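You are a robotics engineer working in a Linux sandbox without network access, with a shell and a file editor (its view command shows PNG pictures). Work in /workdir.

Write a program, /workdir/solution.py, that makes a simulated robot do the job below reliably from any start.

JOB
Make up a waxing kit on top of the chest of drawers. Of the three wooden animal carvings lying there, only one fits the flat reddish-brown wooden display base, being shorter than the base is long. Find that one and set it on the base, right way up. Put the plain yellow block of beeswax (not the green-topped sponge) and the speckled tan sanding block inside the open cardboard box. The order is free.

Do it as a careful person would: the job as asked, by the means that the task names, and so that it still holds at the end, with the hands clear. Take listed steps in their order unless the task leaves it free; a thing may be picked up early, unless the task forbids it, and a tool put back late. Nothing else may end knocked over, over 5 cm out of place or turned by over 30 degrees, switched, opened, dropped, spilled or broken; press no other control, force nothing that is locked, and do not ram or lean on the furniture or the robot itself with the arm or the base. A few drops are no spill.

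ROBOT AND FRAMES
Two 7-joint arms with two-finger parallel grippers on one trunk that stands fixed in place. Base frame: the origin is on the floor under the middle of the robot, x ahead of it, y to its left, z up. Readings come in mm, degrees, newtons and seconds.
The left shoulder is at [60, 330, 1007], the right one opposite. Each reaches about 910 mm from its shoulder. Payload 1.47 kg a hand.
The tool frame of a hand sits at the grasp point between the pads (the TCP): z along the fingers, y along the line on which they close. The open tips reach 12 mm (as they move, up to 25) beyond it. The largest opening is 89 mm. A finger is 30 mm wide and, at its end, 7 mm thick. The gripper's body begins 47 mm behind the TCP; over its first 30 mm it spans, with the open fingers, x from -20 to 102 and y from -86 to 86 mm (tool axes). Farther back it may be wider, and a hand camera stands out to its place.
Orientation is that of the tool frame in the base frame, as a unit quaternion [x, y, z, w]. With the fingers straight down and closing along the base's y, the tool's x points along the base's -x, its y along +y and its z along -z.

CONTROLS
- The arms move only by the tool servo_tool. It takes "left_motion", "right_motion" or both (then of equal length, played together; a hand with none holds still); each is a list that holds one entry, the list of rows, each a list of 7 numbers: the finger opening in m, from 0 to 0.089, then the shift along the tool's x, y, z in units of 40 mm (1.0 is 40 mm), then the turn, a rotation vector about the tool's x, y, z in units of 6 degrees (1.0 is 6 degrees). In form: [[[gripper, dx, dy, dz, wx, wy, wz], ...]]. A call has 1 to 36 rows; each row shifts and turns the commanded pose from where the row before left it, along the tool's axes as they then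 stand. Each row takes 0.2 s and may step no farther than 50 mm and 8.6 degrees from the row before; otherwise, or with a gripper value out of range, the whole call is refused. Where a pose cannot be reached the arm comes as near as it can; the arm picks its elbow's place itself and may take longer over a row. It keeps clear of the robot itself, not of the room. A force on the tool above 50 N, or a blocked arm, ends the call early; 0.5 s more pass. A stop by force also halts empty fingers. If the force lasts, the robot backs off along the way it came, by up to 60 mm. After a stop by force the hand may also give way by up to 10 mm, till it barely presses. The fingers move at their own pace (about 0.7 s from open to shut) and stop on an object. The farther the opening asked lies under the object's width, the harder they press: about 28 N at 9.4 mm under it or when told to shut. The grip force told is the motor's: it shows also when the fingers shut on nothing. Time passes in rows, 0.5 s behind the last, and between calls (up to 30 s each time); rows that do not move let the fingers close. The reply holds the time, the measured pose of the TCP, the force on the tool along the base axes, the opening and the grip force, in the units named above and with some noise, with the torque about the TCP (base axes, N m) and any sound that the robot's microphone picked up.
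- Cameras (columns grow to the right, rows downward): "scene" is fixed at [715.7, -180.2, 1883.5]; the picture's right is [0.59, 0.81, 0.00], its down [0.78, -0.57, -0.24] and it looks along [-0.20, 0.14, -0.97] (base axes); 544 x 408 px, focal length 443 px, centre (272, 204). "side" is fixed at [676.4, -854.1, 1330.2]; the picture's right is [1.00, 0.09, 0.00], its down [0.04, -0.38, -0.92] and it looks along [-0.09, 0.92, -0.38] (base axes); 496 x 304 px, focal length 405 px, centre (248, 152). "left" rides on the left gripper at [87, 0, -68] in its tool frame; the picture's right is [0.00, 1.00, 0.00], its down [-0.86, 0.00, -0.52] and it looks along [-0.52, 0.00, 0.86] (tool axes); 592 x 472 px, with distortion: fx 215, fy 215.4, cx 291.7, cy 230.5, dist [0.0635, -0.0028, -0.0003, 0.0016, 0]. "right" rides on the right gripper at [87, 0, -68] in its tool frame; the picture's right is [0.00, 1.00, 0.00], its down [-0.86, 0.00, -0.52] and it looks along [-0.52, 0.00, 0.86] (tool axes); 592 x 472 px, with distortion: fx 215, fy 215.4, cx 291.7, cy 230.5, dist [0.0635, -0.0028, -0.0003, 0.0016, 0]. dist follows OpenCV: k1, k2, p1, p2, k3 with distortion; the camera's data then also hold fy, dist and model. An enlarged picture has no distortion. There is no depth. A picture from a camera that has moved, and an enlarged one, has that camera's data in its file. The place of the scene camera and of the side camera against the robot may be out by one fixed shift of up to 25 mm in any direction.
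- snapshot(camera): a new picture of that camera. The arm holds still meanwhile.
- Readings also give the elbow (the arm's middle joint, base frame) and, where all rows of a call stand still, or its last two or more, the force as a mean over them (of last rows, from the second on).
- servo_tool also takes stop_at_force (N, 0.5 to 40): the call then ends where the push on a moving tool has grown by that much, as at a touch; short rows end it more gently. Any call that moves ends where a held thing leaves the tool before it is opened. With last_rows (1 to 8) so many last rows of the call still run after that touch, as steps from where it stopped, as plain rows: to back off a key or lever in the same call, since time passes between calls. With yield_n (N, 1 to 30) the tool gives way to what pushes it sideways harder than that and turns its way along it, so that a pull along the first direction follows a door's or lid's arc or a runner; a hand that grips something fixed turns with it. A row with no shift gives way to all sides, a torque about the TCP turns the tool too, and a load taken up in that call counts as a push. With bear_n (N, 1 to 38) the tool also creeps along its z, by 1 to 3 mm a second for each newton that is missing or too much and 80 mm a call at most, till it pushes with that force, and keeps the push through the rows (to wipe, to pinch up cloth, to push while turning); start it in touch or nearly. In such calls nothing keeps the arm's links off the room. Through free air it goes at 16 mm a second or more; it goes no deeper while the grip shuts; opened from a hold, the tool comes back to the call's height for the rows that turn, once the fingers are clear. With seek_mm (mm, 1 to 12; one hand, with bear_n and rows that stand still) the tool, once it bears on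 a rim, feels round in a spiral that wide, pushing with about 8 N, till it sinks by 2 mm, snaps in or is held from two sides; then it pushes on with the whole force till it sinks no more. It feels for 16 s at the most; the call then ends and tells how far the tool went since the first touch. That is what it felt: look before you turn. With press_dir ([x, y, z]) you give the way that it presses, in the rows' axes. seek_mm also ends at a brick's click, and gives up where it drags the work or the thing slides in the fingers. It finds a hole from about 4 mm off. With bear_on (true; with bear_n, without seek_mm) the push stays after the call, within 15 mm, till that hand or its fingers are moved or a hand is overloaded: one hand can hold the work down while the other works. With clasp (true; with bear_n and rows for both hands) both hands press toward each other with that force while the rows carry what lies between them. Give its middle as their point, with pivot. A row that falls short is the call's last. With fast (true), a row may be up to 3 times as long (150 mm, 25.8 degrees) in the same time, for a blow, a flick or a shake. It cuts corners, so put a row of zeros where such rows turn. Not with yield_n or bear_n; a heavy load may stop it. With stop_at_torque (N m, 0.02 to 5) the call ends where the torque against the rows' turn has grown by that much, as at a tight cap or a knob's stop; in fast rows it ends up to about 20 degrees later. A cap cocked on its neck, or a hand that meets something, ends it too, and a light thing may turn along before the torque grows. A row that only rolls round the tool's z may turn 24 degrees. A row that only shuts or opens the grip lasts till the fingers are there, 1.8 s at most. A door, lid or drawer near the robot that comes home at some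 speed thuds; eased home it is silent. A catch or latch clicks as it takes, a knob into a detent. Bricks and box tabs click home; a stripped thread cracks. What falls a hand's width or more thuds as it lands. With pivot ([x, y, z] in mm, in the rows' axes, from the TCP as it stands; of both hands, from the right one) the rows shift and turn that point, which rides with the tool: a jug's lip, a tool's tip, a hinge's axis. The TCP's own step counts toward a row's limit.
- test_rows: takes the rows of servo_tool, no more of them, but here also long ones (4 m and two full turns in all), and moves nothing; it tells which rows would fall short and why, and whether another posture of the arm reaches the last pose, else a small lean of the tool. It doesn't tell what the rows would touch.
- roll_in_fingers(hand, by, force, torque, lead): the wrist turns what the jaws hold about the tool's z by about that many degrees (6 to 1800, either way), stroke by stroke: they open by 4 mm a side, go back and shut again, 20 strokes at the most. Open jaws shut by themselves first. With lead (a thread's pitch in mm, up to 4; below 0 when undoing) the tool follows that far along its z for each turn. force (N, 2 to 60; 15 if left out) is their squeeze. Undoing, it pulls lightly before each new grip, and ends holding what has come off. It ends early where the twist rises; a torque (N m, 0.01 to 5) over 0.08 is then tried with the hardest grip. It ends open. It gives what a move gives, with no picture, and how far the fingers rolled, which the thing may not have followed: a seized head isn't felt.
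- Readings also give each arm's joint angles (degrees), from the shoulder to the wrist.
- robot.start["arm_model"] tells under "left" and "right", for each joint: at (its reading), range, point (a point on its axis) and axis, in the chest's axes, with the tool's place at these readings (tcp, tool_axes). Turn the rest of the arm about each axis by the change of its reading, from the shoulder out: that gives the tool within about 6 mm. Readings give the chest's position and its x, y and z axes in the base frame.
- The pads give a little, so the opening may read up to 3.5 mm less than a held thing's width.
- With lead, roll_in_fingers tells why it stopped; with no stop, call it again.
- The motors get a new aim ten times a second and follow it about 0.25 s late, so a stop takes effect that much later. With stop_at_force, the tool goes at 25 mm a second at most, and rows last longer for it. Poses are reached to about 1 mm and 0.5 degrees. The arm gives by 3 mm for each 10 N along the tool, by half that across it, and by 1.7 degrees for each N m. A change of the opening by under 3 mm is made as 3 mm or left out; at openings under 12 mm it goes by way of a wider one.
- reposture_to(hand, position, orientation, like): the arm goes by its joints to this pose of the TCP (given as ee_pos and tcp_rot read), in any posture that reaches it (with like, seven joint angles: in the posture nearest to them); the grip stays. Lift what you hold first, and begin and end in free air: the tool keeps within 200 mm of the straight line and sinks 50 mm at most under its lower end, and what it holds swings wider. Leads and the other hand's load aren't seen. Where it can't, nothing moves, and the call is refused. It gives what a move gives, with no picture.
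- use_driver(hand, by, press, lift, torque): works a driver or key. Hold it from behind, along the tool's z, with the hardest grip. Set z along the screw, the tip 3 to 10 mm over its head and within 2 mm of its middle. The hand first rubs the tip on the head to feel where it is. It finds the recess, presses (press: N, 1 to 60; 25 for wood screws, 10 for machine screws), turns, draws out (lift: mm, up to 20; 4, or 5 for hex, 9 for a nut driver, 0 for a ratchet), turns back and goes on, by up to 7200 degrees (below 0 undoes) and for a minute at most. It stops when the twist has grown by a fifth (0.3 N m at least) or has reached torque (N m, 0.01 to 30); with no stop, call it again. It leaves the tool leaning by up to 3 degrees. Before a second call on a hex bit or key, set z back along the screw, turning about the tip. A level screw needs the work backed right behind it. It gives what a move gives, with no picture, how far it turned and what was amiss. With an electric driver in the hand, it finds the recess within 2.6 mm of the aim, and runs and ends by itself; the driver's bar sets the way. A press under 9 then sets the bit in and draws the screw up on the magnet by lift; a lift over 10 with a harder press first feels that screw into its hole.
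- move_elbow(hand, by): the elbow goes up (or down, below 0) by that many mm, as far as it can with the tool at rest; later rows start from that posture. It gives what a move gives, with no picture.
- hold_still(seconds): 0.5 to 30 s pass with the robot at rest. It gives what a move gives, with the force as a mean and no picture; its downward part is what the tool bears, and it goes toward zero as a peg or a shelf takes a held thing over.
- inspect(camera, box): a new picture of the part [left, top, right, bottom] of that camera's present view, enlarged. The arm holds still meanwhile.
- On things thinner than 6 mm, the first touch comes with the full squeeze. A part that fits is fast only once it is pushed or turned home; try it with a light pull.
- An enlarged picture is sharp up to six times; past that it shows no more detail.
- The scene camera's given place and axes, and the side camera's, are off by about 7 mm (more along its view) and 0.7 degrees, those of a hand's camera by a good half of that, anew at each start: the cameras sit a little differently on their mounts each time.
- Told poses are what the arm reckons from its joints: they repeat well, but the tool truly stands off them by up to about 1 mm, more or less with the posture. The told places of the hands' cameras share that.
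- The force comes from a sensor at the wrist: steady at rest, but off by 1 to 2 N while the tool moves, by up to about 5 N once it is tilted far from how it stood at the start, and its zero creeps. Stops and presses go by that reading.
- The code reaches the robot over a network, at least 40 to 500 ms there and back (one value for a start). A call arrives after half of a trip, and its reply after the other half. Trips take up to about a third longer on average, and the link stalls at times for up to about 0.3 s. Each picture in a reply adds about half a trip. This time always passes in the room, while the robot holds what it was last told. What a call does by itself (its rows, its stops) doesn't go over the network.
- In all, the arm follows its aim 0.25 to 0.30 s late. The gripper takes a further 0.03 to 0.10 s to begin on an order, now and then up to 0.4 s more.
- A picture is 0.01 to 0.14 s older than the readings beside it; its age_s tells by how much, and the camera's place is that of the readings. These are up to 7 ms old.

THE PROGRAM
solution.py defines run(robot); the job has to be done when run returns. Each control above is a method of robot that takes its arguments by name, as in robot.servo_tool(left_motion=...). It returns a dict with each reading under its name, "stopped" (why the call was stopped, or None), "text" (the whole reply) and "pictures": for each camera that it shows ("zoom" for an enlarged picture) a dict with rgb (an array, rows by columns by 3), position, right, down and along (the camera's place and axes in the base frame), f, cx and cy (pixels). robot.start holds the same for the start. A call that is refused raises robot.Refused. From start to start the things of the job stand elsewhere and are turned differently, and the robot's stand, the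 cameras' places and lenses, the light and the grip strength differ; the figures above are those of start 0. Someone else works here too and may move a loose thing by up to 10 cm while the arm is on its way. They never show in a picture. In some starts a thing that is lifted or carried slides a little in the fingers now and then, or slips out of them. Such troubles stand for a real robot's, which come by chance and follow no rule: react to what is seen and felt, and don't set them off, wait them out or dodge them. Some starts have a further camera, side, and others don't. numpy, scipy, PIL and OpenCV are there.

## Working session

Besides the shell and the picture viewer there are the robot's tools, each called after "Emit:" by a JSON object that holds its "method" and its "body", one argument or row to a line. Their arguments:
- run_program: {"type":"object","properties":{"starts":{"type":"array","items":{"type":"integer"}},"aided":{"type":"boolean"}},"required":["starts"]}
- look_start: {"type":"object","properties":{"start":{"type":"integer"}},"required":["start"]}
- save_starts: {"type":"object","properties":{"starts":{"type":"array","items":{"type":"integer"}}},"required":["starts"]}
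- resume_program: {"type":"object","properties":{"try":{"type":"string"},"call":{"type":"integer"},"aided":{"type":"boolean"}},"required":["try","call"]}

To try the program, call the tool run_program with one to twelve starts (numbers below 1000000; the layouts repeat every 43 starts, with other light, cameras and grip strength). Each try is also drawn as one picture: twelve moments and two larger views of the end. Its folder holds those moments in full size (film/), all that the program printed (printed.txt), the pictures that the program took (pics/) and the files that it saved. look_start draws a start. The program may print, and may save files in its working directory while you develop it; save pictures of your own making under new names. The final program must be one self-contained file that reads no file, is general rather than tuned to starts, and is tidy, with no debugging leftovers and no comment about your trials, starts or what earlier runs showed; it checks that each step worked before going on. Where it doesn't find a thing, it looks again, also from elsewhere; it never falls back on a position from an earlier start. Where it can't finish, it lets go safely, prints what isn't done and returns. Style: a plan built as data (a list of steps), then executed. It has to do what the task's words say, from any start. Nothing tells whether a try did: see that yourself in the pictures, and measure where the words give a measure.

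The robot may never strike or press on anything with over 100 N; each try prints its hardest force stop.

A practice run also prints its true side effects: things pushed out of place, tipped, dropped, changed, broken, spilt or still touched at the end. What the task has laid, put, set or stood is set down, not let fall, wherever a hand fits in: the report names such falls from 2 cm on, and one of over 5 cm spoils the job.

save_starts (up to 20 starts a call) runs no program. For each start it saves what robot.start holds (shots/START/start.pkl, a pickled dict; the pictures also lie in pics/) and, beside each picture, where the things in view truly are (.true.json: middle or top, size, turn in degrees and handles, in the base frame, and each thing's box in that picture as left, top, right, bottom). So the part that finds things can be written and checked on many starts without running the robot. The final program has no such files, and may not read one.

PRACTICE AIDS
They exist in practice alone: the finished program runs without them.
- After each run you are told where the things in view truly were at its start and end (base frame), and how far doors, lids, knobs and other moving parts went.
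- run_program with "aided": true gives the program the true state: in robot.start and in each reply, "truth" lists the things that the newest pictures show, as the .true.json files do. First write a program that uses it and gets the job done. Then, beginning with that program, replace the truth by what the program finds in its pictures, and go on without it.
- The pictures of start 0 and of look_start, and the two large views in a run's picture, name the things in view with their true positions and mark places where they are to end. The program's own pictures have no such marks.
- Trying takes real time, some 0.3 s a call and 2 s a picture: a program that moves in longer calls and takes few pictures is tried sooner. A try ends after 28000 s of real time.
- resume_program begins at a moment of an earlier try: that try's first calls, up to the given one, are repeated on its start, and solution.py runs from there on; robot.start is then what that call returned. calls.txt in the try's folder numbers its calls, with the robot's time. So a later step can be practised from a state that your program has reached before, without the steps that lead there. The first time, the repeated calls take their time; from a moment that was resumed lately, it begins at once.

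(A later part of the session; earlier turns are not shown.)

```bash
cd /workdir/dev; cat src/d_exec.py
```

```text
# ---------------------------------------------------------------- moving an arm

@dataclass
class Load:
    """What a hand holds, how, and the pose of the hand at which it was taken."""
    name: str
    grasp: Grasp
    taken_at: np.ndarray
    lost: bool = False


class Arm:
    """One arm with its gripper and camera."""

    def __init__(self, robot, hand):
        self.robot, self.hand = robot, hand
        self.order = OPEN                      # the opening asked of the fingers
        self.load = None
        self.parked = False
        self.note(robot.start)
        self.mount = camera_mount(robot.start['pictures'][hand], self.width)

    def note(self, reply):
        """Keep the readings of a reply. Returns why its call was stopped, if it was."""
        self.at = np.eye(4)
        self.at[:3, :3] = Rotation.from_quat(reply[f'{self.hand}_tcp_rot']).as_matrix()
        self.at[:3, 3] = reply[f'{self.hand}_ee_pos']
        self.width = reply[f'{self.hand}_grip_width']
        return reply['stopped']

    def play(self, rows, **options):
        motion = [[[self.order / 1000, *map(float, row)] for row in rows]]
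        try:
            return self.note(self.robot.servo_tool(**{f'{self.hand}_motion': motion}, **options))
        except self.robot.Refused as refusal:
            raise Trouble(f'a move was refused: {refusal}') from refusal

    def check_load(self, stopped=None):
        if self.load and (self.width < self.load.grasp.width / 2 or 'left the tool' in (stopped or '')):
            self.load.lost = True
            raise Slip(f'the {WORDS[self.load.name]} slipped out of the fingers')

    def move(self, tools, step=30.0, turn=6.0, touch=None, within=8.0):
        """Go through the poses. With touch (N), stop where something is met and return True."""
        if slack(self.hand, np.array(tools)).min() < -8:
            raise Trouble(f'a pose is out of reach for the {self.hand} arm')
        self.parked = False
        path = [self.at]
        for tool in tools:
            path += list(between(path[-1], tool, step, turn))
        steps = np.linalg.inv(path[:-1]) @ path[1:]
        rows = np.c_[steps[:, :3, 3] / 40, Rotation.from_matrix(steps[:, :3, :3]).as_rotvec(degrees=True) / 6]
        for first in range(0, len(rows), 36):
            stopped = self.play(rows[first:first + 36], **({'stop_at_force': touch} if touch else {}))
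            DEBUG('move', self.hand, np.round(self.at[:3, 3]), np.round(apart(self.at, path[min(first + 36, len(rows))]), 1), round(self.width, 1), stopped)
            self.check_load(stopped)
            if stopped and touch:
                return True
            if stopped:
                raise Bump(f'the {self.hand} arm was stopped: {stopped}')
        distance, angle = apart(self.at, path[-1])
        if distance > within or angle > 5:
            raise Trouble(f'the {self.hand} arm fell short by {distance:.0f} mm and {angle:.0f} degrees')
        return False

    def grip(self, opening):
        self.order = float(min(opening, OPEN))
        self.play(np.zeros((1, 6)))
        DEBUG('grip', opening, self.width)
        return self.width

    def swing_to(self, tool):
        """Go by the joints to a pose in free air, ending with the fingers open and the elbow up."""
        if self.load:
            raise Trouble(f'the {self.hand} hand still holds the {WORDS[self.load.name]}')
        if self.at[2, 3] < FREE_HEIGHT - 10:
            self.move([within_reach(self.hand, pose(z=FREE_HEIGHT - self.at[2, 3]) @ self.at)])
        if self.width < OPEN - 3:
            self.grip(OPEN)
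        start = self.robot.start
        joints = posture(start['arm_model'][self.hand], np.array(start['chest position']), tool)
        self.parked = False
        try:
            stopped = self.note(self.robot.reposture_to(
                hand=self.hand, position=tool[:3, 3].tolist(), like=joints.tolist(),
                orientation=Rotation.from_matrix(tool[:3, :3]).as_quat().tolist()))
        except self.robot.Refused:
            DEBUG('refused')
            stopped = self.move([tool])
        DEBUG('swing', self.hand, np.round(self.at[:3, 3]), np.round(apart(self.at, tool), 1), stopped)
        if stopped:
            raise Bump(f'the {self.hand} arm was stopped: {stopped}')

    def back_off(self):
        self.move([within_reach(self.hand, backed_off(self.at), spare=0)], step=12, within=25)

    def draw_in(self):
        """Feel the way up and then straight back toward the robot, out from among the furniture."""
        for way, length in (((0, 0, 1), FREE_HEIGHT - self.at[2, 3]), ((-1, 0, 0), self.at[0, 3] - PARKED[0])):
            if length > 10:
                count = min(36, int(length / 20) + 1)
                row = [*(way @ self.at[:3, :3] * length / count / 40), 0, 0, 0]
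                if self.play([row] * count, stop_at_force=10):
                    raise Bump(f'the {self.hand} hand met something while it was drawn in')

    def park(self):
        if not self.parked:
            self.swing_to(hand_pose(*np.multiply(PARKED, (1, np.sign(SHOULDERS[self.hand][1]), 1)), 0, 10))
            self.parked = True

    def view(self, load_parts=()):
        """A picture from the hand at rest, with the hand and its load masked out."""
        self.check_load(self.note(self.robot.hold_still(seconds=0.5)))
        picture = self.robot.snapshot(camera=self.hand)['pictures'][self.hand]
        return View(picture, self.at @ self.mount, [*hand_parts(self.at, self.width), *load_parts])


# ---------------------------------------------------------------- the job

class Job:
    """The steps of the job. Each can be begun again after a mishap."""

    def __init__(self, robot):
        self.robot = robot
        self.arms = {hand: Arm(robot, hand) for hand in SHOULDERS}
        self.world = Planner()
        self.mounting_tries = 0
        self.bumps = 0
        self.home = None                       # where the box stood before it was drawn near

    def use(self, hand):
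        for other in self.arms.values():
            if other.hand != hand:
                other.park()
        return self.arms[hand]

    # -- looking

    def hover(self, xy, heading=None, height=FREE_HEIGHT, tilt=31.0, hand=None):
        """Bring a hand's camera above a place."""
        arm = self.use(hand or nearer_hand(xy))
        heading = outward(arm.hand, xy) if heading is None else heading
        arm.swing_to(within_reach(arm.hand, pose(*xy, yaw=heading) @ hand_pose(-45, 0, height, 0, tilt)))
        return arm

    def observe(self, arm, *names):
        """Take a picture from where the hand is. Returns whether it shows the first thing named."""
        held = arm.load and replace(self.world[arm.load.name], at=arm.at @ np.linalg.inv(arm.load.grasp.tool))
        view = arm.view([held.hull()] if held else [])
        seen = self.world.take_in([view], names, held and held.name)
        DEBUG('observe', names, seen)
        return names[0] in seen

    def overlook(self, xy, heading):
        """A wide view from high above a place, which also tells more of the top's outline."""
        view = self.hover(xy, heading, TOP + 340, 28).view()
        self.world.extend_top(view)
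        return view

    def survey(self):
        """Look over the whole top, from more and more places while anything is missing."""
        world, views = self.world, []
        if world.top is None:
            rough = View(self.robot.snapshot(camera='scene')['pictures']['scene']).top_points()
            middle = rectangle('top', rough, 0).xy if len(rough) else STRAIGHT_AHEAD
            views.append(self.overlook(0.82 * middle, bearing(middle)))
        for places, depth in (((1, -1), -1), ((1.4, 0, -1.5), -0.4), ((1.4, 0.5, -0.6, -1.7), -1.4)):
            for along in places:
                views.append(self.overlook(*world.vantage(along, depth)))
            world.map_all(views)
            DEBUG('survey', len(views), world.missing())
            if 'box' in world.things and set(world.missing()) & set(BLOCKS):
                self.observe(self.hover(world['box'].xy), 'box', *world.missing())
            if not world.missing():
                return

    def find(self, name, *also, hand=None):
        """Look at a thing from straight above; if it is not there, from aside and then all over."""
        world = self.world
        for aside in (0, 0, 90, -90, 0, 0):
            if name not in world.things:
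                self.survey()
            aim = 'box' if world.in_box(name) else name
            xy = world[aim].xy
            arm = self.hover(xy + aside * pose(yaw=bearing(xy))[:2, 1], height=FREE_HEIGHT + abs(aside) / 2, hand=hand)
            if self.observe(arm, name, aim, *also):
                if np.linalg.norm(world['box' if world.in_box(name) else name].xy - xy) < 50:
                    return
            elif aside < 0:
                del world.things[name]
        raise Trouble(f'the {WORDS[name]} was not found')

    # -- handling

    def travel(self, arm, goal):
        points, world = hand_points(arm.order), self.world
        if arm.load:
            foot = apply(np.linalg.inv(arm.load.grasp.tool), world[arm.load.name].outline())
            points, world = np.r_[hand_points(arm.load.grasp.width), foot], world.without(arm.load.name)
        arm.move(world.route(arm.hand, arm.at, goal, points))

    def approach(self, arm, name, tool):
        """Bring the hand to a pose in a thing's frame, and make sure that nothing has been moved."""
        before = dict(self.world.things)
        self.travel(arm, within_reach(arm.hand, before[name].at @ tool))
        if not self.observe(arm, name):
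            raise Trouble(f'the {WORDS[name]} is not to be seen where it was')
        for other in {name, *self.world.loose_blocks()} & set(before):
            if moved(before[other], self.world[other]):
                raise Trouble(f'the {WORDS[other]} is not where it was')

    def take(self, name, grasp):
        arm = self.use(grasp.hand)
        if arm.parked:
            self.hover(self.world[name].xy, hand=arm.hand)
        arm.order = grasp.opening
        self.approach(arm, name, backed_off(grasp.tool))
        tool = self.world[name].at @ grasp.tool
        if arm.move([backed_off(tool), tool], step=5, touch=6) and apart(arm.at, tool)[0] > 3:
            raise Trouble(f'the fingers met something on the way to the {WORDS[name]}')
        width = arm.grip(0)
        if not grasp.width - min(8, grasp.width / 2) < width < grasp.width + 5:
            arm.grip(grasp.opening)
            raise Trouble(f'the fingers closed to {width:.0f} mm on the {WORDS[name]}')
        arm.load = Load(name, grasp, tool)
        return arm

    def lower(self, arm, tool):
        """Lower the load till it rests. Returns how far above the pose meant the hand has stopped."""
        way = tool[:3, 3] - arm.at[:3, 3]
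        way /= np.linalg.norm(way)
        if not arm.move([pose(*(-10 * way)) @ tool], step=5, touch=6):
            arm.move([pose(*(3 * way)) @ tool], step=1.5, touch=5)
        if arm.at[2, 3] - tool[2, 3] > 4:
            arm.move([pose(*(2 * way)) @ tool], step=1.5, touch=7)
        DEBUG('lowered', np.round(arm.at[:3, 3] - tool[:3, 3], 1))
        return arm.at[2, 3] - tool[2, 3]

    def let_go(self, arm, spare):
        """Open the fingers, and take the load to be under them."""
        load, arm.load = arm.load, None
        lies = arm.at @ np.linalg.inv(load.grasp.tool)
        self.world.note(replace(self.world[load.name], at=pose(*lies[:2, 3], TOP, yaw_of(lies)), doubt=np.inf))
        self.world.fallen = self.world.fallen | {load.name} if load.lost else self.world.fallen - {load.name}
        arm.grip(max(load.grasp.width, arm.width) + spare)

    def set_down(self, arm, tool, early=15.0):
        self.travel(arm, poised(tool))
        if self.lower(arm, tool) > early:
            raise Trouble(f'something is in the way under the {WORDS[arm.load.name]}')
        self.let_go(arm, 12)
        arm.back_off()

    def slide_box(self, way):
        """Slide the box along a way, as far as one pinch on a flap can take it."""
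        pinch, way = self.world.pinch_for(way)
        arm = self.take('box', pinch)
        if self.home is None:
            self.home = self.world['box'].at
        track = np.c_[way[:, :2, 3], np.unwrap(yaw_of(way), period=360)]
        track[1:-1] = (track[:-2] + track[1:-1] + track[2:]) / 3
        if arm.move(pose(track[1:, 0], track[1:, 1], TOP, track[1:, 2]) @ pinch.tool, step=6, turn=2.5, touch=14):
            raise Trouble('the box is held up on its way')
        self.let_go(arm, 24)
        arm.back_off()
        self.find('box', hand=arm.hand)

    def shift(self, name, grasp, level, spot):
        """Lay a block down elsewhere on the top."""
        arm = self.take(name, grasp)
        arm.back_off()
        arm.load = Load(name, level, spot @ level.tool)
        self.set_down(arm, spot @ level.tool)
        self.find(name, hand=arm.hand)

    def free_hand(self, arm, last_resort):
        """Put back what a hand holds, or let go of what is held up anyway, and draw the hand back."""
        if arm.load and (arm.load.lost or arm.load.name == 'box'):
            self.let_go(arm, 16)
        elif arm.load and last_resort:
            arm.move([pose(z=arm.load.taken_at[2, 3] - arm.at[2, 3]) @ arm.at], step=5, touch=6)
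            self.let_go(arm, 12)
        if arm.at[2, 3] < FREE_HEIGHT - 40:
            arm.back_off()
        if arm.load:
            self.set_down(arm, arm.load.taken_at, early=np.inf)

    def recover(self, bumped):
        """Free the hands; after a bump, also bring them back to the robot."""
        self.bumps += bumped
        for last_resort in (False, False, True):
            try:
                for arm in self.arms.values():
                    self.free_hand(arm, last_resort)
                    if bumped and not last_resort:
                        arm.draw_in()
                return
            except Trouble as trouble:
                DEBUG('further', trouble)
                print(f'Trying to free the hands: {trouble}.')

    # -- steps

    def gather(self):
        for arm in self.arms.values():
            arm.draw_in()
        self.withdraw()

    def mount_carving(self):
        world = self.world
        self.find('base')
        self.find('carving')
        if world.mounted():
            return
        grasp, place = world.mounting(self.mounting_tries)
        self.mounting_tries += 1
        on_base = np.linalg.inv(world['base'].at) @ place @ grasp.tool
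        arm = self.take('carving', grasp)
        arm.back_off()
        self.approach(arm, 'base', poised(on_base))
        self.set_down(arm, world['base'].at @ on_base)
        self.find('carving', 'base', hand=arm.hand)

    def make_ready(self, name):
        """Shift blocks and draw the box near, till a hand can put this block into it."""
        world = self.world
        for thing in ('box', *(block for block in world.loose_blocks() if block != name), name):
            self.find(thing)
        for _ in range(8):
            if world.in_box(name) or world.packing(name):
                return
            loading = world.loading(world.loose_blocks()) or world.loading([name])
            if not loading:
                break
            way, shiftings = loading
            DEBUG('loading', np.round(way[-1][:2, 3]), round(yaw_of(way[-1])), len(way), [(s[0], np.round(s[3][:2, 3])) for s in shiftings])
            if shiftings:
                self.shift(*shiftings[0])
            else:
                self.slide_box(way)
        raise Trouble(f'no hand can take the {WORDS[name]} and reach into the box with it')

    def pack(self, name):
        world = self.world
        self.make_ready(name)
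        if world.in_box(name):
            return
        grasp, way = world.packing(name)
        arm = self.take(name, grasp)
        arm.back_off()
        arm.load.grasp = packing_grasp(arm.hand, world[name])
        way = way @ arm.load.grasp.tool
        self.approach(arm, 'box', pose(z=70) @ way[0])
        above, entering, turned, down = world['box'].at @ way
        arm.move([within_reach(arm.hand, pose(z=45) @ above)], step=12, turn=4)
        try:
            if arm.move([above, entering, turned], step=5, turn=3, touch=7) or self.lower(arm, down) > 32:
                raise Trouble(f'the {WORDS[name]} met something on its way into the box')
            self.let_go(arm, 7)
        except Slip:
            self.let_go(arm, 7)
            raise
        finally:
            way_out = [tool for tool in (turned, entering, above) if tool[2, 3] > arm.at[2, 3] - 2]
            arm.move(way_out or [arm.at], step=10, turn=4)
        self.find(name, hand=arm.hand)

    def return_box(self):
        self.find('box')
        if not self.box_is_home():
            self.slide_box(self.world.way_home(self.home))

    def box_is_home(self):
        if self.home is None:
            return True
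        return self.world.sure_of('box') and np.less(apart(self.home, self.world['box'].at), (14, 7)).all()

    def review(self):
        """Look at the base and into the box once more."""
        self.find('base', *self.world.things.keys() & {'carving'})
        self.find('box', *BLOCKS)

    def withdraw(self):
        for arm in self.arms.values():
            arm.park()


# ---------------------------------------------------------------- the plan

@dataclass
class Step:
    """One step of the plan. Where it has a check, it is done when, and only when, that holds."""
    words: str
    act: Callable
    check: Callable = None


def make_plan(job):
    world = job.world
    mount = Step('set the carving that fits on the display base', job.mount_carving, world.mounted)
    packs = [Step(f'put the {WORDS[name]} in the box', partial(job.pack, name), partial(world.packed, name))
             for name in BLOCKS]
    return [Step('draw the hands in', job.gather),
            Step('look over the top', job.survey),
            mount,
            *packs,
            mount,                             # in case the box stood in the way at first
            Step('slide the box back to its place', job.return_box, job.box_is_home),
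            Step('look the work over', job.review),
            Step('bring the hands clear', job.withdraw)]


def carry_out(job, step):
    """Try a step till it is done, recovering from each mishap."""
    for _ in range(TRIES):
        if job.bumps >= BUMPS or step.check and step.check():
            return
        DEBUG('==', step.words)
        try:
            step.act()
            if not step.check:
                return
        except Trouble as trouble:
            DEBUG('trouble', trouble)
            print(f'Trying to {step.words}: {trouble}.')
            job.recover(isinstance(trouble, Bump))


def run(robot):
    job = Job(robot)
    plan = make_plan(job)
    for _ in range(ROUNDS):
        for step in plan:
            carry_out(job, step)
        undone = dict.fromkeys(step.words for step in plan if step.check and not step.check())
        if not undone:
            break
    for name in job.world.fallen:
        print(f'The {WORDS[name]} slipped from the hand and lies where it fell.')
    print('Not done: ' + '; '.join(undone) + '.' if undone else 'The waxing kit is made up.')
```

```bash
cd /workdir/dev; cat src/b_see.py
```

```text
# ---------------------------------------------------------------- pictures

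def undistorted(picture):
    """The picture as a pinhole camera would give it, and a mask of the part that holds data."""
    rgb = np.dstack([picture['rgb'], np.ones(picture['rgb'].shape[:2])]).astype(np.float32)
    if 'dist' in picture:
        f, cx, cy = picture['f'], picture['cx'], picture['cy']
        lens, pinhole = (np.array([[f, 0, cx], [0, fy, cy], [0, 0, 1]]) for fy in (picture['fy'], f))
        rgb = cv2.undistort(rgb, lens, np.array(picture['dist']), None, pinhole)
    return rgb[..., :3], rgb[..., 3] > 0.99


def project(picture, camera, points):
    local = (points - camera[:3, 3]) @ camera[:3, :3]
    pixels = local[..., :2] / np.maximum(local[..., 2:], 1) * picture['f'] + (picture['cx'], picture['cy'])
    return np.clip(pixels, -2e4, 2e4)


def at_pixels(image, pixels):
    """The image's values at the nearest pixels; its border stands for all that lies beyond."""
    columns = np.clip(pixels[..., 0] + 0.5, 0, image.shape[1] - 1).astype(int)
    return image[np.clip(pixels[..., 1] + 0.5, 0, image.shape[0] - 1).astype(int), columns]


def grown(mask, by):
    return cv2.dilate(mask.astype(np.uint8), cv2.getStructuringElement(cv2.MORPH_ELLIPSE, (2 * by + 1,) * 2)) > 0


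def normals(pixels, pixels_ahead):
    along = pixels_ahead - pixels
    return along[:, ::-1] * (1, -1) / (np.linalg.norm(along, axis=1, keepdims=True) + 1e-9)


def align(image, pixels_of, normal, start, spread, reaches, least_step):
    """Fit parameters so that model points lie where the image falls off along their normals.

    Returns the parameters and, for each point, whether it ends on such an edge.
    """
    def fall(pixels):
        return np.subtract(*(ndimage.map_coordinates(image, np.moveaxis(pixels + side * normal[:, None], -1, 0)[::-1],
                                                     order=1, mode='nearest') for side in (-0.8, 0.8)))

    values, spread = np.array(start, float), np.array(spread, float)
    for reach in reaches:
        pixels, shifts = pixels_of(values), np.arange(-reach, reach + 0.01, 0.25)
        steps = fall(pixels[:, None] + shifts[:, None] * normal[:, None])
        peak = np.maximum(steps - 0.6 * steps.max(1, keepdims=True), 0) + 1e-9
        miss, found = peak @ shifts / peak.sum(1), steps.max(1) > least_step
        jacobian = np.array([((pixels_of(values + 0.01 * unit) - pixels) * normal).sum(1) / 0.01
                             for unit in np.eye(len(values))]).T
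        change = np.zeros(len(values))
        for scale in (reach, reach / 2, reach / 4, 0.5, 0.5):
            weight = found / (1 + ((miss - jacobian @ change) / scale) ** 2) / 0.6 ** 2
            change = np.linalg.solve(jacobian.T @ (jacobian * weight[:, None]) + np.diag(spread ** -2),
                                     jacobian.T @ (weight * miss) - (values - start) / spread ** 2)
        values = values + change
    return values, found & (np.abs(miss - jacobian @ change) < 1.2)


def camera_mount(picture, opening):
    """The pose of a hand's camera in the tool frame, found from where it sees the fingers."""
    edges = [((-9, 0, 10.29), (9, 0, 10.29), 8), ((-14.15, 0, -19), (-14.15, 0, 6), 8),
             ((14, 2.6, 11.59), (14, 5.6, 11.59), 4), ((15.5, 7.47, 7), (15.5, 7.47, -2), 5),
             ((7, 14.81, -5), (7, 14.81, -19), 7)]
    points = np.concatenate([np.linspace(a, b, count) for a, b, count in edges]) + (0, opening / 2, 0)
    ahead = points + np.concatenate([np.tile(np.subtract(b, a) / 100, (count, 1)) for a, b, count in edges])
    points, ahead = np.r_[points, ahead * (1, -1, 1)], np.r_[ahead, points * (1, -1, 1)]
    nominal = pose(86.8, 0, -68, pitch=-31.13) @ pose(yaw=90)

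    def mount(error):
        return pose(*error[:3]) @ nominal @ pose(0, 0, 0, *error[3:])

    normal = normals(project(picture, nominal, points), project(picture, nominal, ahead))
    bright = cv2.GaussianBlur(undistorted(picture)[0].max(2), (0, 0), 0.6) + 10
    shifts = np.array(list(product(np.arange(-15, 15.1, 1.5), repeat=3)))
    pixels = project(picture, nominal, points - shifts[:, None])
    contrast = np.log(at_pixels(bright, pixels - 2.5 * normal) / at_pixels(bright, pixels + 2.5 * normal))
    shift = shifts[np.clip(-contrast, -0.7, 0.7).mean(1).argmax()]
    error, _ = align(-bright, lambda error: project(picture, mount(error), points), normal,
                     np.r_[shift, 0, 0, 0], (8, 8, 8, 0.25, 0.25, 0.25), (6, 4, 3, 2, 2), 6)
    return mount(error)


@dataclass
class Look:
    """How a thing stands out. Colours are log(R/G), log(G/B) and log(G), less those of the bare top."""
    edge: tuple                                # the mix of them that is higher on the thing than round it
    hue: tuple                                 # the bounds of the first less 0.45 of the second: steady in shade
    warmth: tuple                              # the bounds of the second
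    palest: float = -np.inf                    # the least warmth of its palest tenth: white labels have less
    greenest: float = -np.inf                  # the least of the first: the sponge's green top has less


LOOKS = {'box': Look((0, 1, 0), (-0.28, -0.05), (0.18, 2)),
         'labels': Look((-0.8, 0.5, 0.3), (-0.42, -0.14), (-0.3, 0.22)),
         'base': Look((0.3, 0.8, 0), (-0.025, 0.2), (0.13, 0.55)),
         'wax': Look((0, 1, 0), (-0.6, -0.2), (0.2, 2), palest=0.1, greenest=-0.42),
         'sand': Look((0, 1, 0.1), (-0.31, -0.025), (0.1, 0.42), palest=0.05)}
AGAINST_CARD = {'sand': (14, -6.3, 1), 'wax': (-7, 6, 1)}   # mixes that are higher by 1 on a block in the box
AGAINST_WOOD = (0, 9, 0)                       # and on a carving


class View:
    """A picture with its camera's pose, as colours relative to the bare top."""

    def __init__(self, picture, camera=None, hiding=()):
        if camera is None:
            camera = np.eye(4)
            camera[:3] = np.array([picture[key] for key in ('right', 'down', 'along', 'position')]).T
        self.picture, self.camera = picture, camera
        rgb, data = undistorted(picture)
        light = np.log(cv2.GaussianBlur(rgb, (0, 0), 0.9) + 4)
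        colour = np.dstack([light[..., 0] - light[..., 1], light[..., 1] - light[..., 2], light[..., 1]])
        self.seen = ~grown(~np.pad(data[1:-1, 1:-1], 1), 3) & ~grown(self.cover(hiding), 5)
        smooth = cv2.GaussianBlur(colour, (0, 0), 2)
        tint = smooth - np.percentile(smooth[data], 15, axis=0)
        wood = self.seen & (tint[..., 0] > 0.12) & (tint[..., 1] < 0.1 + 0.6 * tint[..., 0])
        bare = np.median(smooth[wood], 0) if wood.sum() > 500 else np.median(smooth[data], 0)
        self.colour, self.smooth = colour - bare, smooth - bare

    def pixels(self, points):
        return project(self.picture, self.camera, points)

    def on_level(self, pixels, height):
        """Where the rays through these pixels meet a level plane."""
        rays = (pixels - (self.picture['cx'], self.picture['cy'])) / self.picture['f']
        rays = np.c_[rays, np.ones(len(rays))] @ self.camera[:3, :3].T
        return self.camera[:2, 3] + rays[:, :2] * (height - self.camera[2, 3]) / np.minimum(rays[:, 2:], -0.05)

    def cover(self, parts, fine=1):
        """The mask of what these convex parts, each given by points, cover in the picture."""
        mask = np.zeros(np.multiply(self.picture['rgb'].shape[:2], fine), np.uint8)
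        for points in parts:
            points = points[(points - self.camera[:3, 3]) @ self.camera[:3, 2] > 5]
            if len(points) > 2:
                hull = cv2.convexHull(np.round(self.pixels(points) * 8 * fine).astype(np.int32))
                cv2.fillConvexPoly(mask, hull, 1, shift=3)
        return mask > 0

    def silhouette(self, *things):
        return self.cover(part for thing in things for part in thing.parts())

    def free_of(self, things):
        return self.seen & ~grown(self.silhouette(*things), 2)

    def shows(self, thing, free):
        """The share of a thing's foot that is in plain view."""
        return at_pixels(free, self.pixels(apply(thing.at, thing.outline()))).mean()

    def doubt(self, thing):
        """How far off a fit may be, which grows with the distance and with the slant of the view."""
        ray = self.camera[:3, 3] - thing.at[:3, 3] - (0, 0, 20)
        return np.linalg.norm(ray) ** 3 / ray[2] ** 2 / 150

    # -- the top

    def top_points(self):
        """The outlines of the large patches that have the top's colour, in the base frame."""
        bare = self.seen & (np.abs(self.smooth[..., 0]) < 0.08) & (np.abs(self.smooth[..., 1]) < 0.11)
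        bare = grown(~grown(~bare, 3), 4)
        outlines = cv2.findContours(bare.astype(np.uint8), cv2.RETR_EXTERNAL, cv2.CHAIN_APPROX_SIMPLE)[0]
        areas = [cv2.contourArea(outline) for outline in outlines]
        large = [outline[:, 0] for outline, area in zip(outlines, areas) if area >= 0.12 * max(areas)]
        return self.on_level(np.concatenate([np.zeros((0, 2)), *large]), TOP)

    # -- things of known shape

    @staticmethod
    def has_colour(name, colours, play=0.05):
        values = np.stack([colours[..., 0] - 0.45 * colours[..., 1], colours[..., 1]], -1)
        low, high = np.transpose([LOOKS[name].hue, LOOKS[name].warmth])
        return ((values + play > low) & (values - play < high)).all(-1) & (colours[..., 0] > LOOKS[name].greenest)

    def search(self, model, places, free):
        """The few poses among the places at which a thing's rims best match the picture."""
        coarse = 1.7 if model.name == 'box' else 1.0
        image = np.where(free, self.colour @ np.float32(LOOKS[model.name].edge), np.nan)
        middles = self.pixels(np.c_[places, np.full(len(places), TOP + model.size[2])])
        places = places[self.has_colour(model.name, at_pixels(self.smooth, middles)) & at_pixels(free, middles)]
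        rims = np.array([model.rims(-5 * coarse), model.rims(5 * coarse)])
        turns = np.arange(0, 180, 7.5 / coarse)
        scores = np.zeros((len(turns), len(places)))
        feet = np.c_[places, np.full(len(places), TOP)][:, None, None, None]
        for row, turn in zip(scores, turns):
            points = feet + rims @ pose(yaw=turn)[:3, :3].T
            inside, outside = np.moveaxis(at_pixels(image, self.pixels(points)).min(2), 1, 0)
            contrast = np.clip((inside - outside) / 0.17, -0.3, 1)
            row[:] = np.nansum(contrast, 1) / np.maximum(np.isfinite(contrast).sum(1), 0.7 * contrast.shape[1])
        best = []
        while len(best) < 3 and scores.size and scores.max() > 0.35:
            turn, place = np.unravel_index(scores.argmax(), scores.shape)
            best.append(replace(model, at=pose(*places[place], TOP, turns[turn])))
            scores[:, np.linalg.norm(places - places[place], axis=1) < 20] = 0
        return best

    def refine(self, thing, free):
        """Fit a thing's silhouette to the picture. Returns it and the share of it that matches."""
        image = (self.colour @ np.float32(LOOKS[thing.name].edge)).astype(np.float32)
        scale = self.picture['f'] / np.linalg.norm(thing.at[:3, 3] + (0, 0, thing.size[2]) - self.camera[:3, 3])
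        spread = (1, 30, 30, 20) + (3, 3, 3, 3) * (thing.name == 'box')   # blur (px), x, y, yaw, flaps

        def moved(change):
            return replace(thing, at=thing.at @ pose(*change[1:3], 0, change[3]),
                           leans=thing.leans + (change[4:] if len(change) > 4 else 0))

        def rim_pixels(change):
            return self.pixels(moved(change).edge_points()[0][used]) + change[0] * normal[used]

        for reaches in ((np.clip(9 * scale, 4, 14), 4), (3, 2)):
            pixels, ahead = (self.pixels(points) for points in thing.edge_points())
            normal, covered = normals(pixels, ahead), self.cover(thing.parts(), fine=4)
            normal[at_pixels(covered, 4 * (pixels + 2 * normal))] *= -1
            inside, near, far = (at_pixels(covered, 4 * (pixels + by * normal)) for by in (-1, 0.5, 4))
            on_rim = inside & ~near & ~far
            used = on_rim & at_pixels(free, pixels + 3 * normal) & at_pixels(free, pixels - 3 * normal)
            if used.sum() < 0.3 * max(on_rim.sum(), 20):
                return thing, 0.0
            change, matched = align(image, rim_pixels, normal[used], np.zeros(len(spread)), spread, reaches, 0.035)
            thing = moved(change)
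        return thing, matched.sum() / max(used.sum(), 0.6 * on_rim.sum()) * self.colour_fits(thing, free)

    def colour_fits(self, thing, free):
        """How well the upper face has the thing's colour, from 0 to 1."""
        face = self.smooth[self.cover([apply(thing.at, thing.rims(-4)[1])]) & free]
        if (len(face) < 20 or self.has_colour(thing.name, face).mean() < 0.5
                or np.percentile(face[:, 1], 10) < LOOKS[thing.name].palest):
            return 0.0
        return 1.0 if self.has_colour(thing.name, np.median(face, 0), play=0) else 0.7

    def trace(self, outline, poses, mix, glints=1):
        """The pose at which a mix of colours falls off best all round an outline, and how well.

        Glints up to that many pixels wide are filled in beforehand.
        """
        outward = np.c_[normals(*(np.roll(outline[:, :2], by, 0) for by in (1, -1))), np.zeros(len(outline))]
        outward *= np.sign(((outline - outline.mean(0)) * outward).sum())
        image = np.where(self.seen, ndimage.grey_closing(self.colour @ np.float32(mix), glints), np.nan)
        inside, outside = (at_pixels(image, self.pixels(apply(poses, outline + by * outward))) for by in (-3, 2))
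        fall = ndimage.uniform_filter1d(np.nan_to_num(inside - outside), 3, axis=1, mode='wrap')
        scores = np.clip(fall, -0.5, 1).mean(1)
        best = np.argmax(scores + 0.1 * np.clip(fall, 1, 3).mean(1))
        return poses[best], scores[best]

    # -- things of any shape

    def blobs(self, top, known):
        """Masks of the patches on the top that are neither bare nor known things."""
        area = self.cover([apply(top.at, top.rims(25).reshape(-1, 3))]) & self.free_of(known)
        warm = self.colour[..., :2] @ np.float32((0.4, 0.8))
        bare = (area & (np.abs(self.colour[..., 0]) < 0.25) & ~grown(warm > 0.1, 3)).astype(np.float32)
        local = cv2.GaussianBlur(warm * bare, (0, 0), 10) / (cv2.GaussianBlur(bare, (0, 0), 10) + 0.02)
        wooden = (warm - np.minimum(local, 0) > 0.15) & (self.colour[..., 0] > -0.08)
        green = self.colour[..., 0] < -0.4
        mask = area & (wooden | green)
        labels, count = ndimage.label(ndimage.binary_fill_holes(~grown(~grown(mask, 2), 2)))
        sizes = np.bincount(labels.ravel())
        return [labels == k for k in range(1, count + 1) if sizes[k] > 60]

    def footprint(self, blob, height):
        outline = max(cv2.findContours(blob.astype(np.uint8), cv2.RETR_EXTERNAL, cv2.CHAIN_APPROX_NONE)[0], key=len)
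        return self.on_level(outline[:, 0].astype(float), TOP + height)

    def as_obstacle(self, blob):
        """The blob as something to keep clear of, or None if it is a mere sliver."""
        outline = self.footprint(blob, 15)
        thing = rectangle('obstacle', outline, OBSTACLE_HEIGHT)
        if cv2.contourArea(np.float32(outline)) < 14 * thing.size[0]:
            return None
        return replace(thing, size=tuple(np.add(thing.size, (10, 10, 0))))

    def as_carving(self, blob):
        """The blob as a wooden carving, measured along its axis of symmetry, or None."""
        outline = self.footprint(blob, CARVING_HEIGHT * 0.4)
        if np.median(self.colour[blob][:, 0]) < 0.04 or not 45 < np.ptp(outline, axis=0).max() < 200:
            return None
        centre, middle = outline.mean(0), 110
        plan = np.zeros((2 * middle + 1,) * 2, np.uint8)
        cv2.fillPoly(plan, [np.round(outline - centre + middle).astype(np.int32)], 1)
        depth = cv2.distanceTransform(plan, cv2.DIST_L2, 5)
        if depth.max() < 17:
            return None
        inner = np.argwhere(depth > 0.6 * depth.max())[:, ::-1]
        core, lengthwise = inner.mean(0), bearing(np.linalg.eigh(np.cov(inner.T))[1][:, 1])

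        def symmetry(turn):
            warp = cv2.getRotationMatrix2D(tuple(core), turn, 1)
            warp[:, 2] += middle - core
            turned = cv2.warpAffine(plan, warp, plan.shape)
            return (turned & turned[::-1]).sum()

        body = pose(*(centre + core - middle), TOP, max(lengthwise + spaced(40, 1.5), key=symmetry))
        local = apply(np.linalg.inv(body), np.c_[outline, np.full(len(outline), TOP)])
        if -local[:, 0].min() > local[:, 0].max():
            body, local = body @ pose(yaw=180), local * (-1, -1, 1)
        ahead = (local[:, 0].min() + local[:, 0].max()) / 2
        size = (np.ptp(local[:, 0]), 2 * np.abs(local[:, 1]).max(), CARVING_HEIGHT)
        return Thing('carving', body @ pose(x=ahead), size, waist=2 * float(depth.max()), grip_at=-ahead,
                     shape=(local - (ahead, 0, -0.4 * CARVING_HEIGHT))[::max(1, len(local) // 50)])


def rectangle(name, points, height):
    """The smallest rectangular thing that holds the points."""
    centre, size, turn = cv2.minAreaRect(np.float32(points))
    return Thing(name, pose(*centre, TOP, turn + 90 * (size[0] < size[1])), (max(size), min(size), height))


def hand_parts(tool, opening):
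    """The fingers and the body of a hand as convex parts, for hiding them in its camera's picture."""
    pad, tip = opening / 2, fingertip(opening)
    finger = [(x, pad + y, tip + z) for x in (-15, 15) for y, z in ((0, 0), (8, 0), (0, -40), (16, -12), (19, -48))]
    knuckle = [(x, y, z) for x in (-13, 13)
               for y, z in ((pad + 3, tip - 40), (pad + 20, tip - 30), (pad + 50, tip - 70), (5, -70))]
    body = [(x, y, z) for x, z in ((26, -47), (34, -85), (-25, -47)) for y in (-55, 55)]
    pairs = [np.multiply(part, (1, side, 1)) for part in (finger, knuckle) for side in (1, -1)]
    return [apply(tool, part) for part in (*pairs, body)]
```

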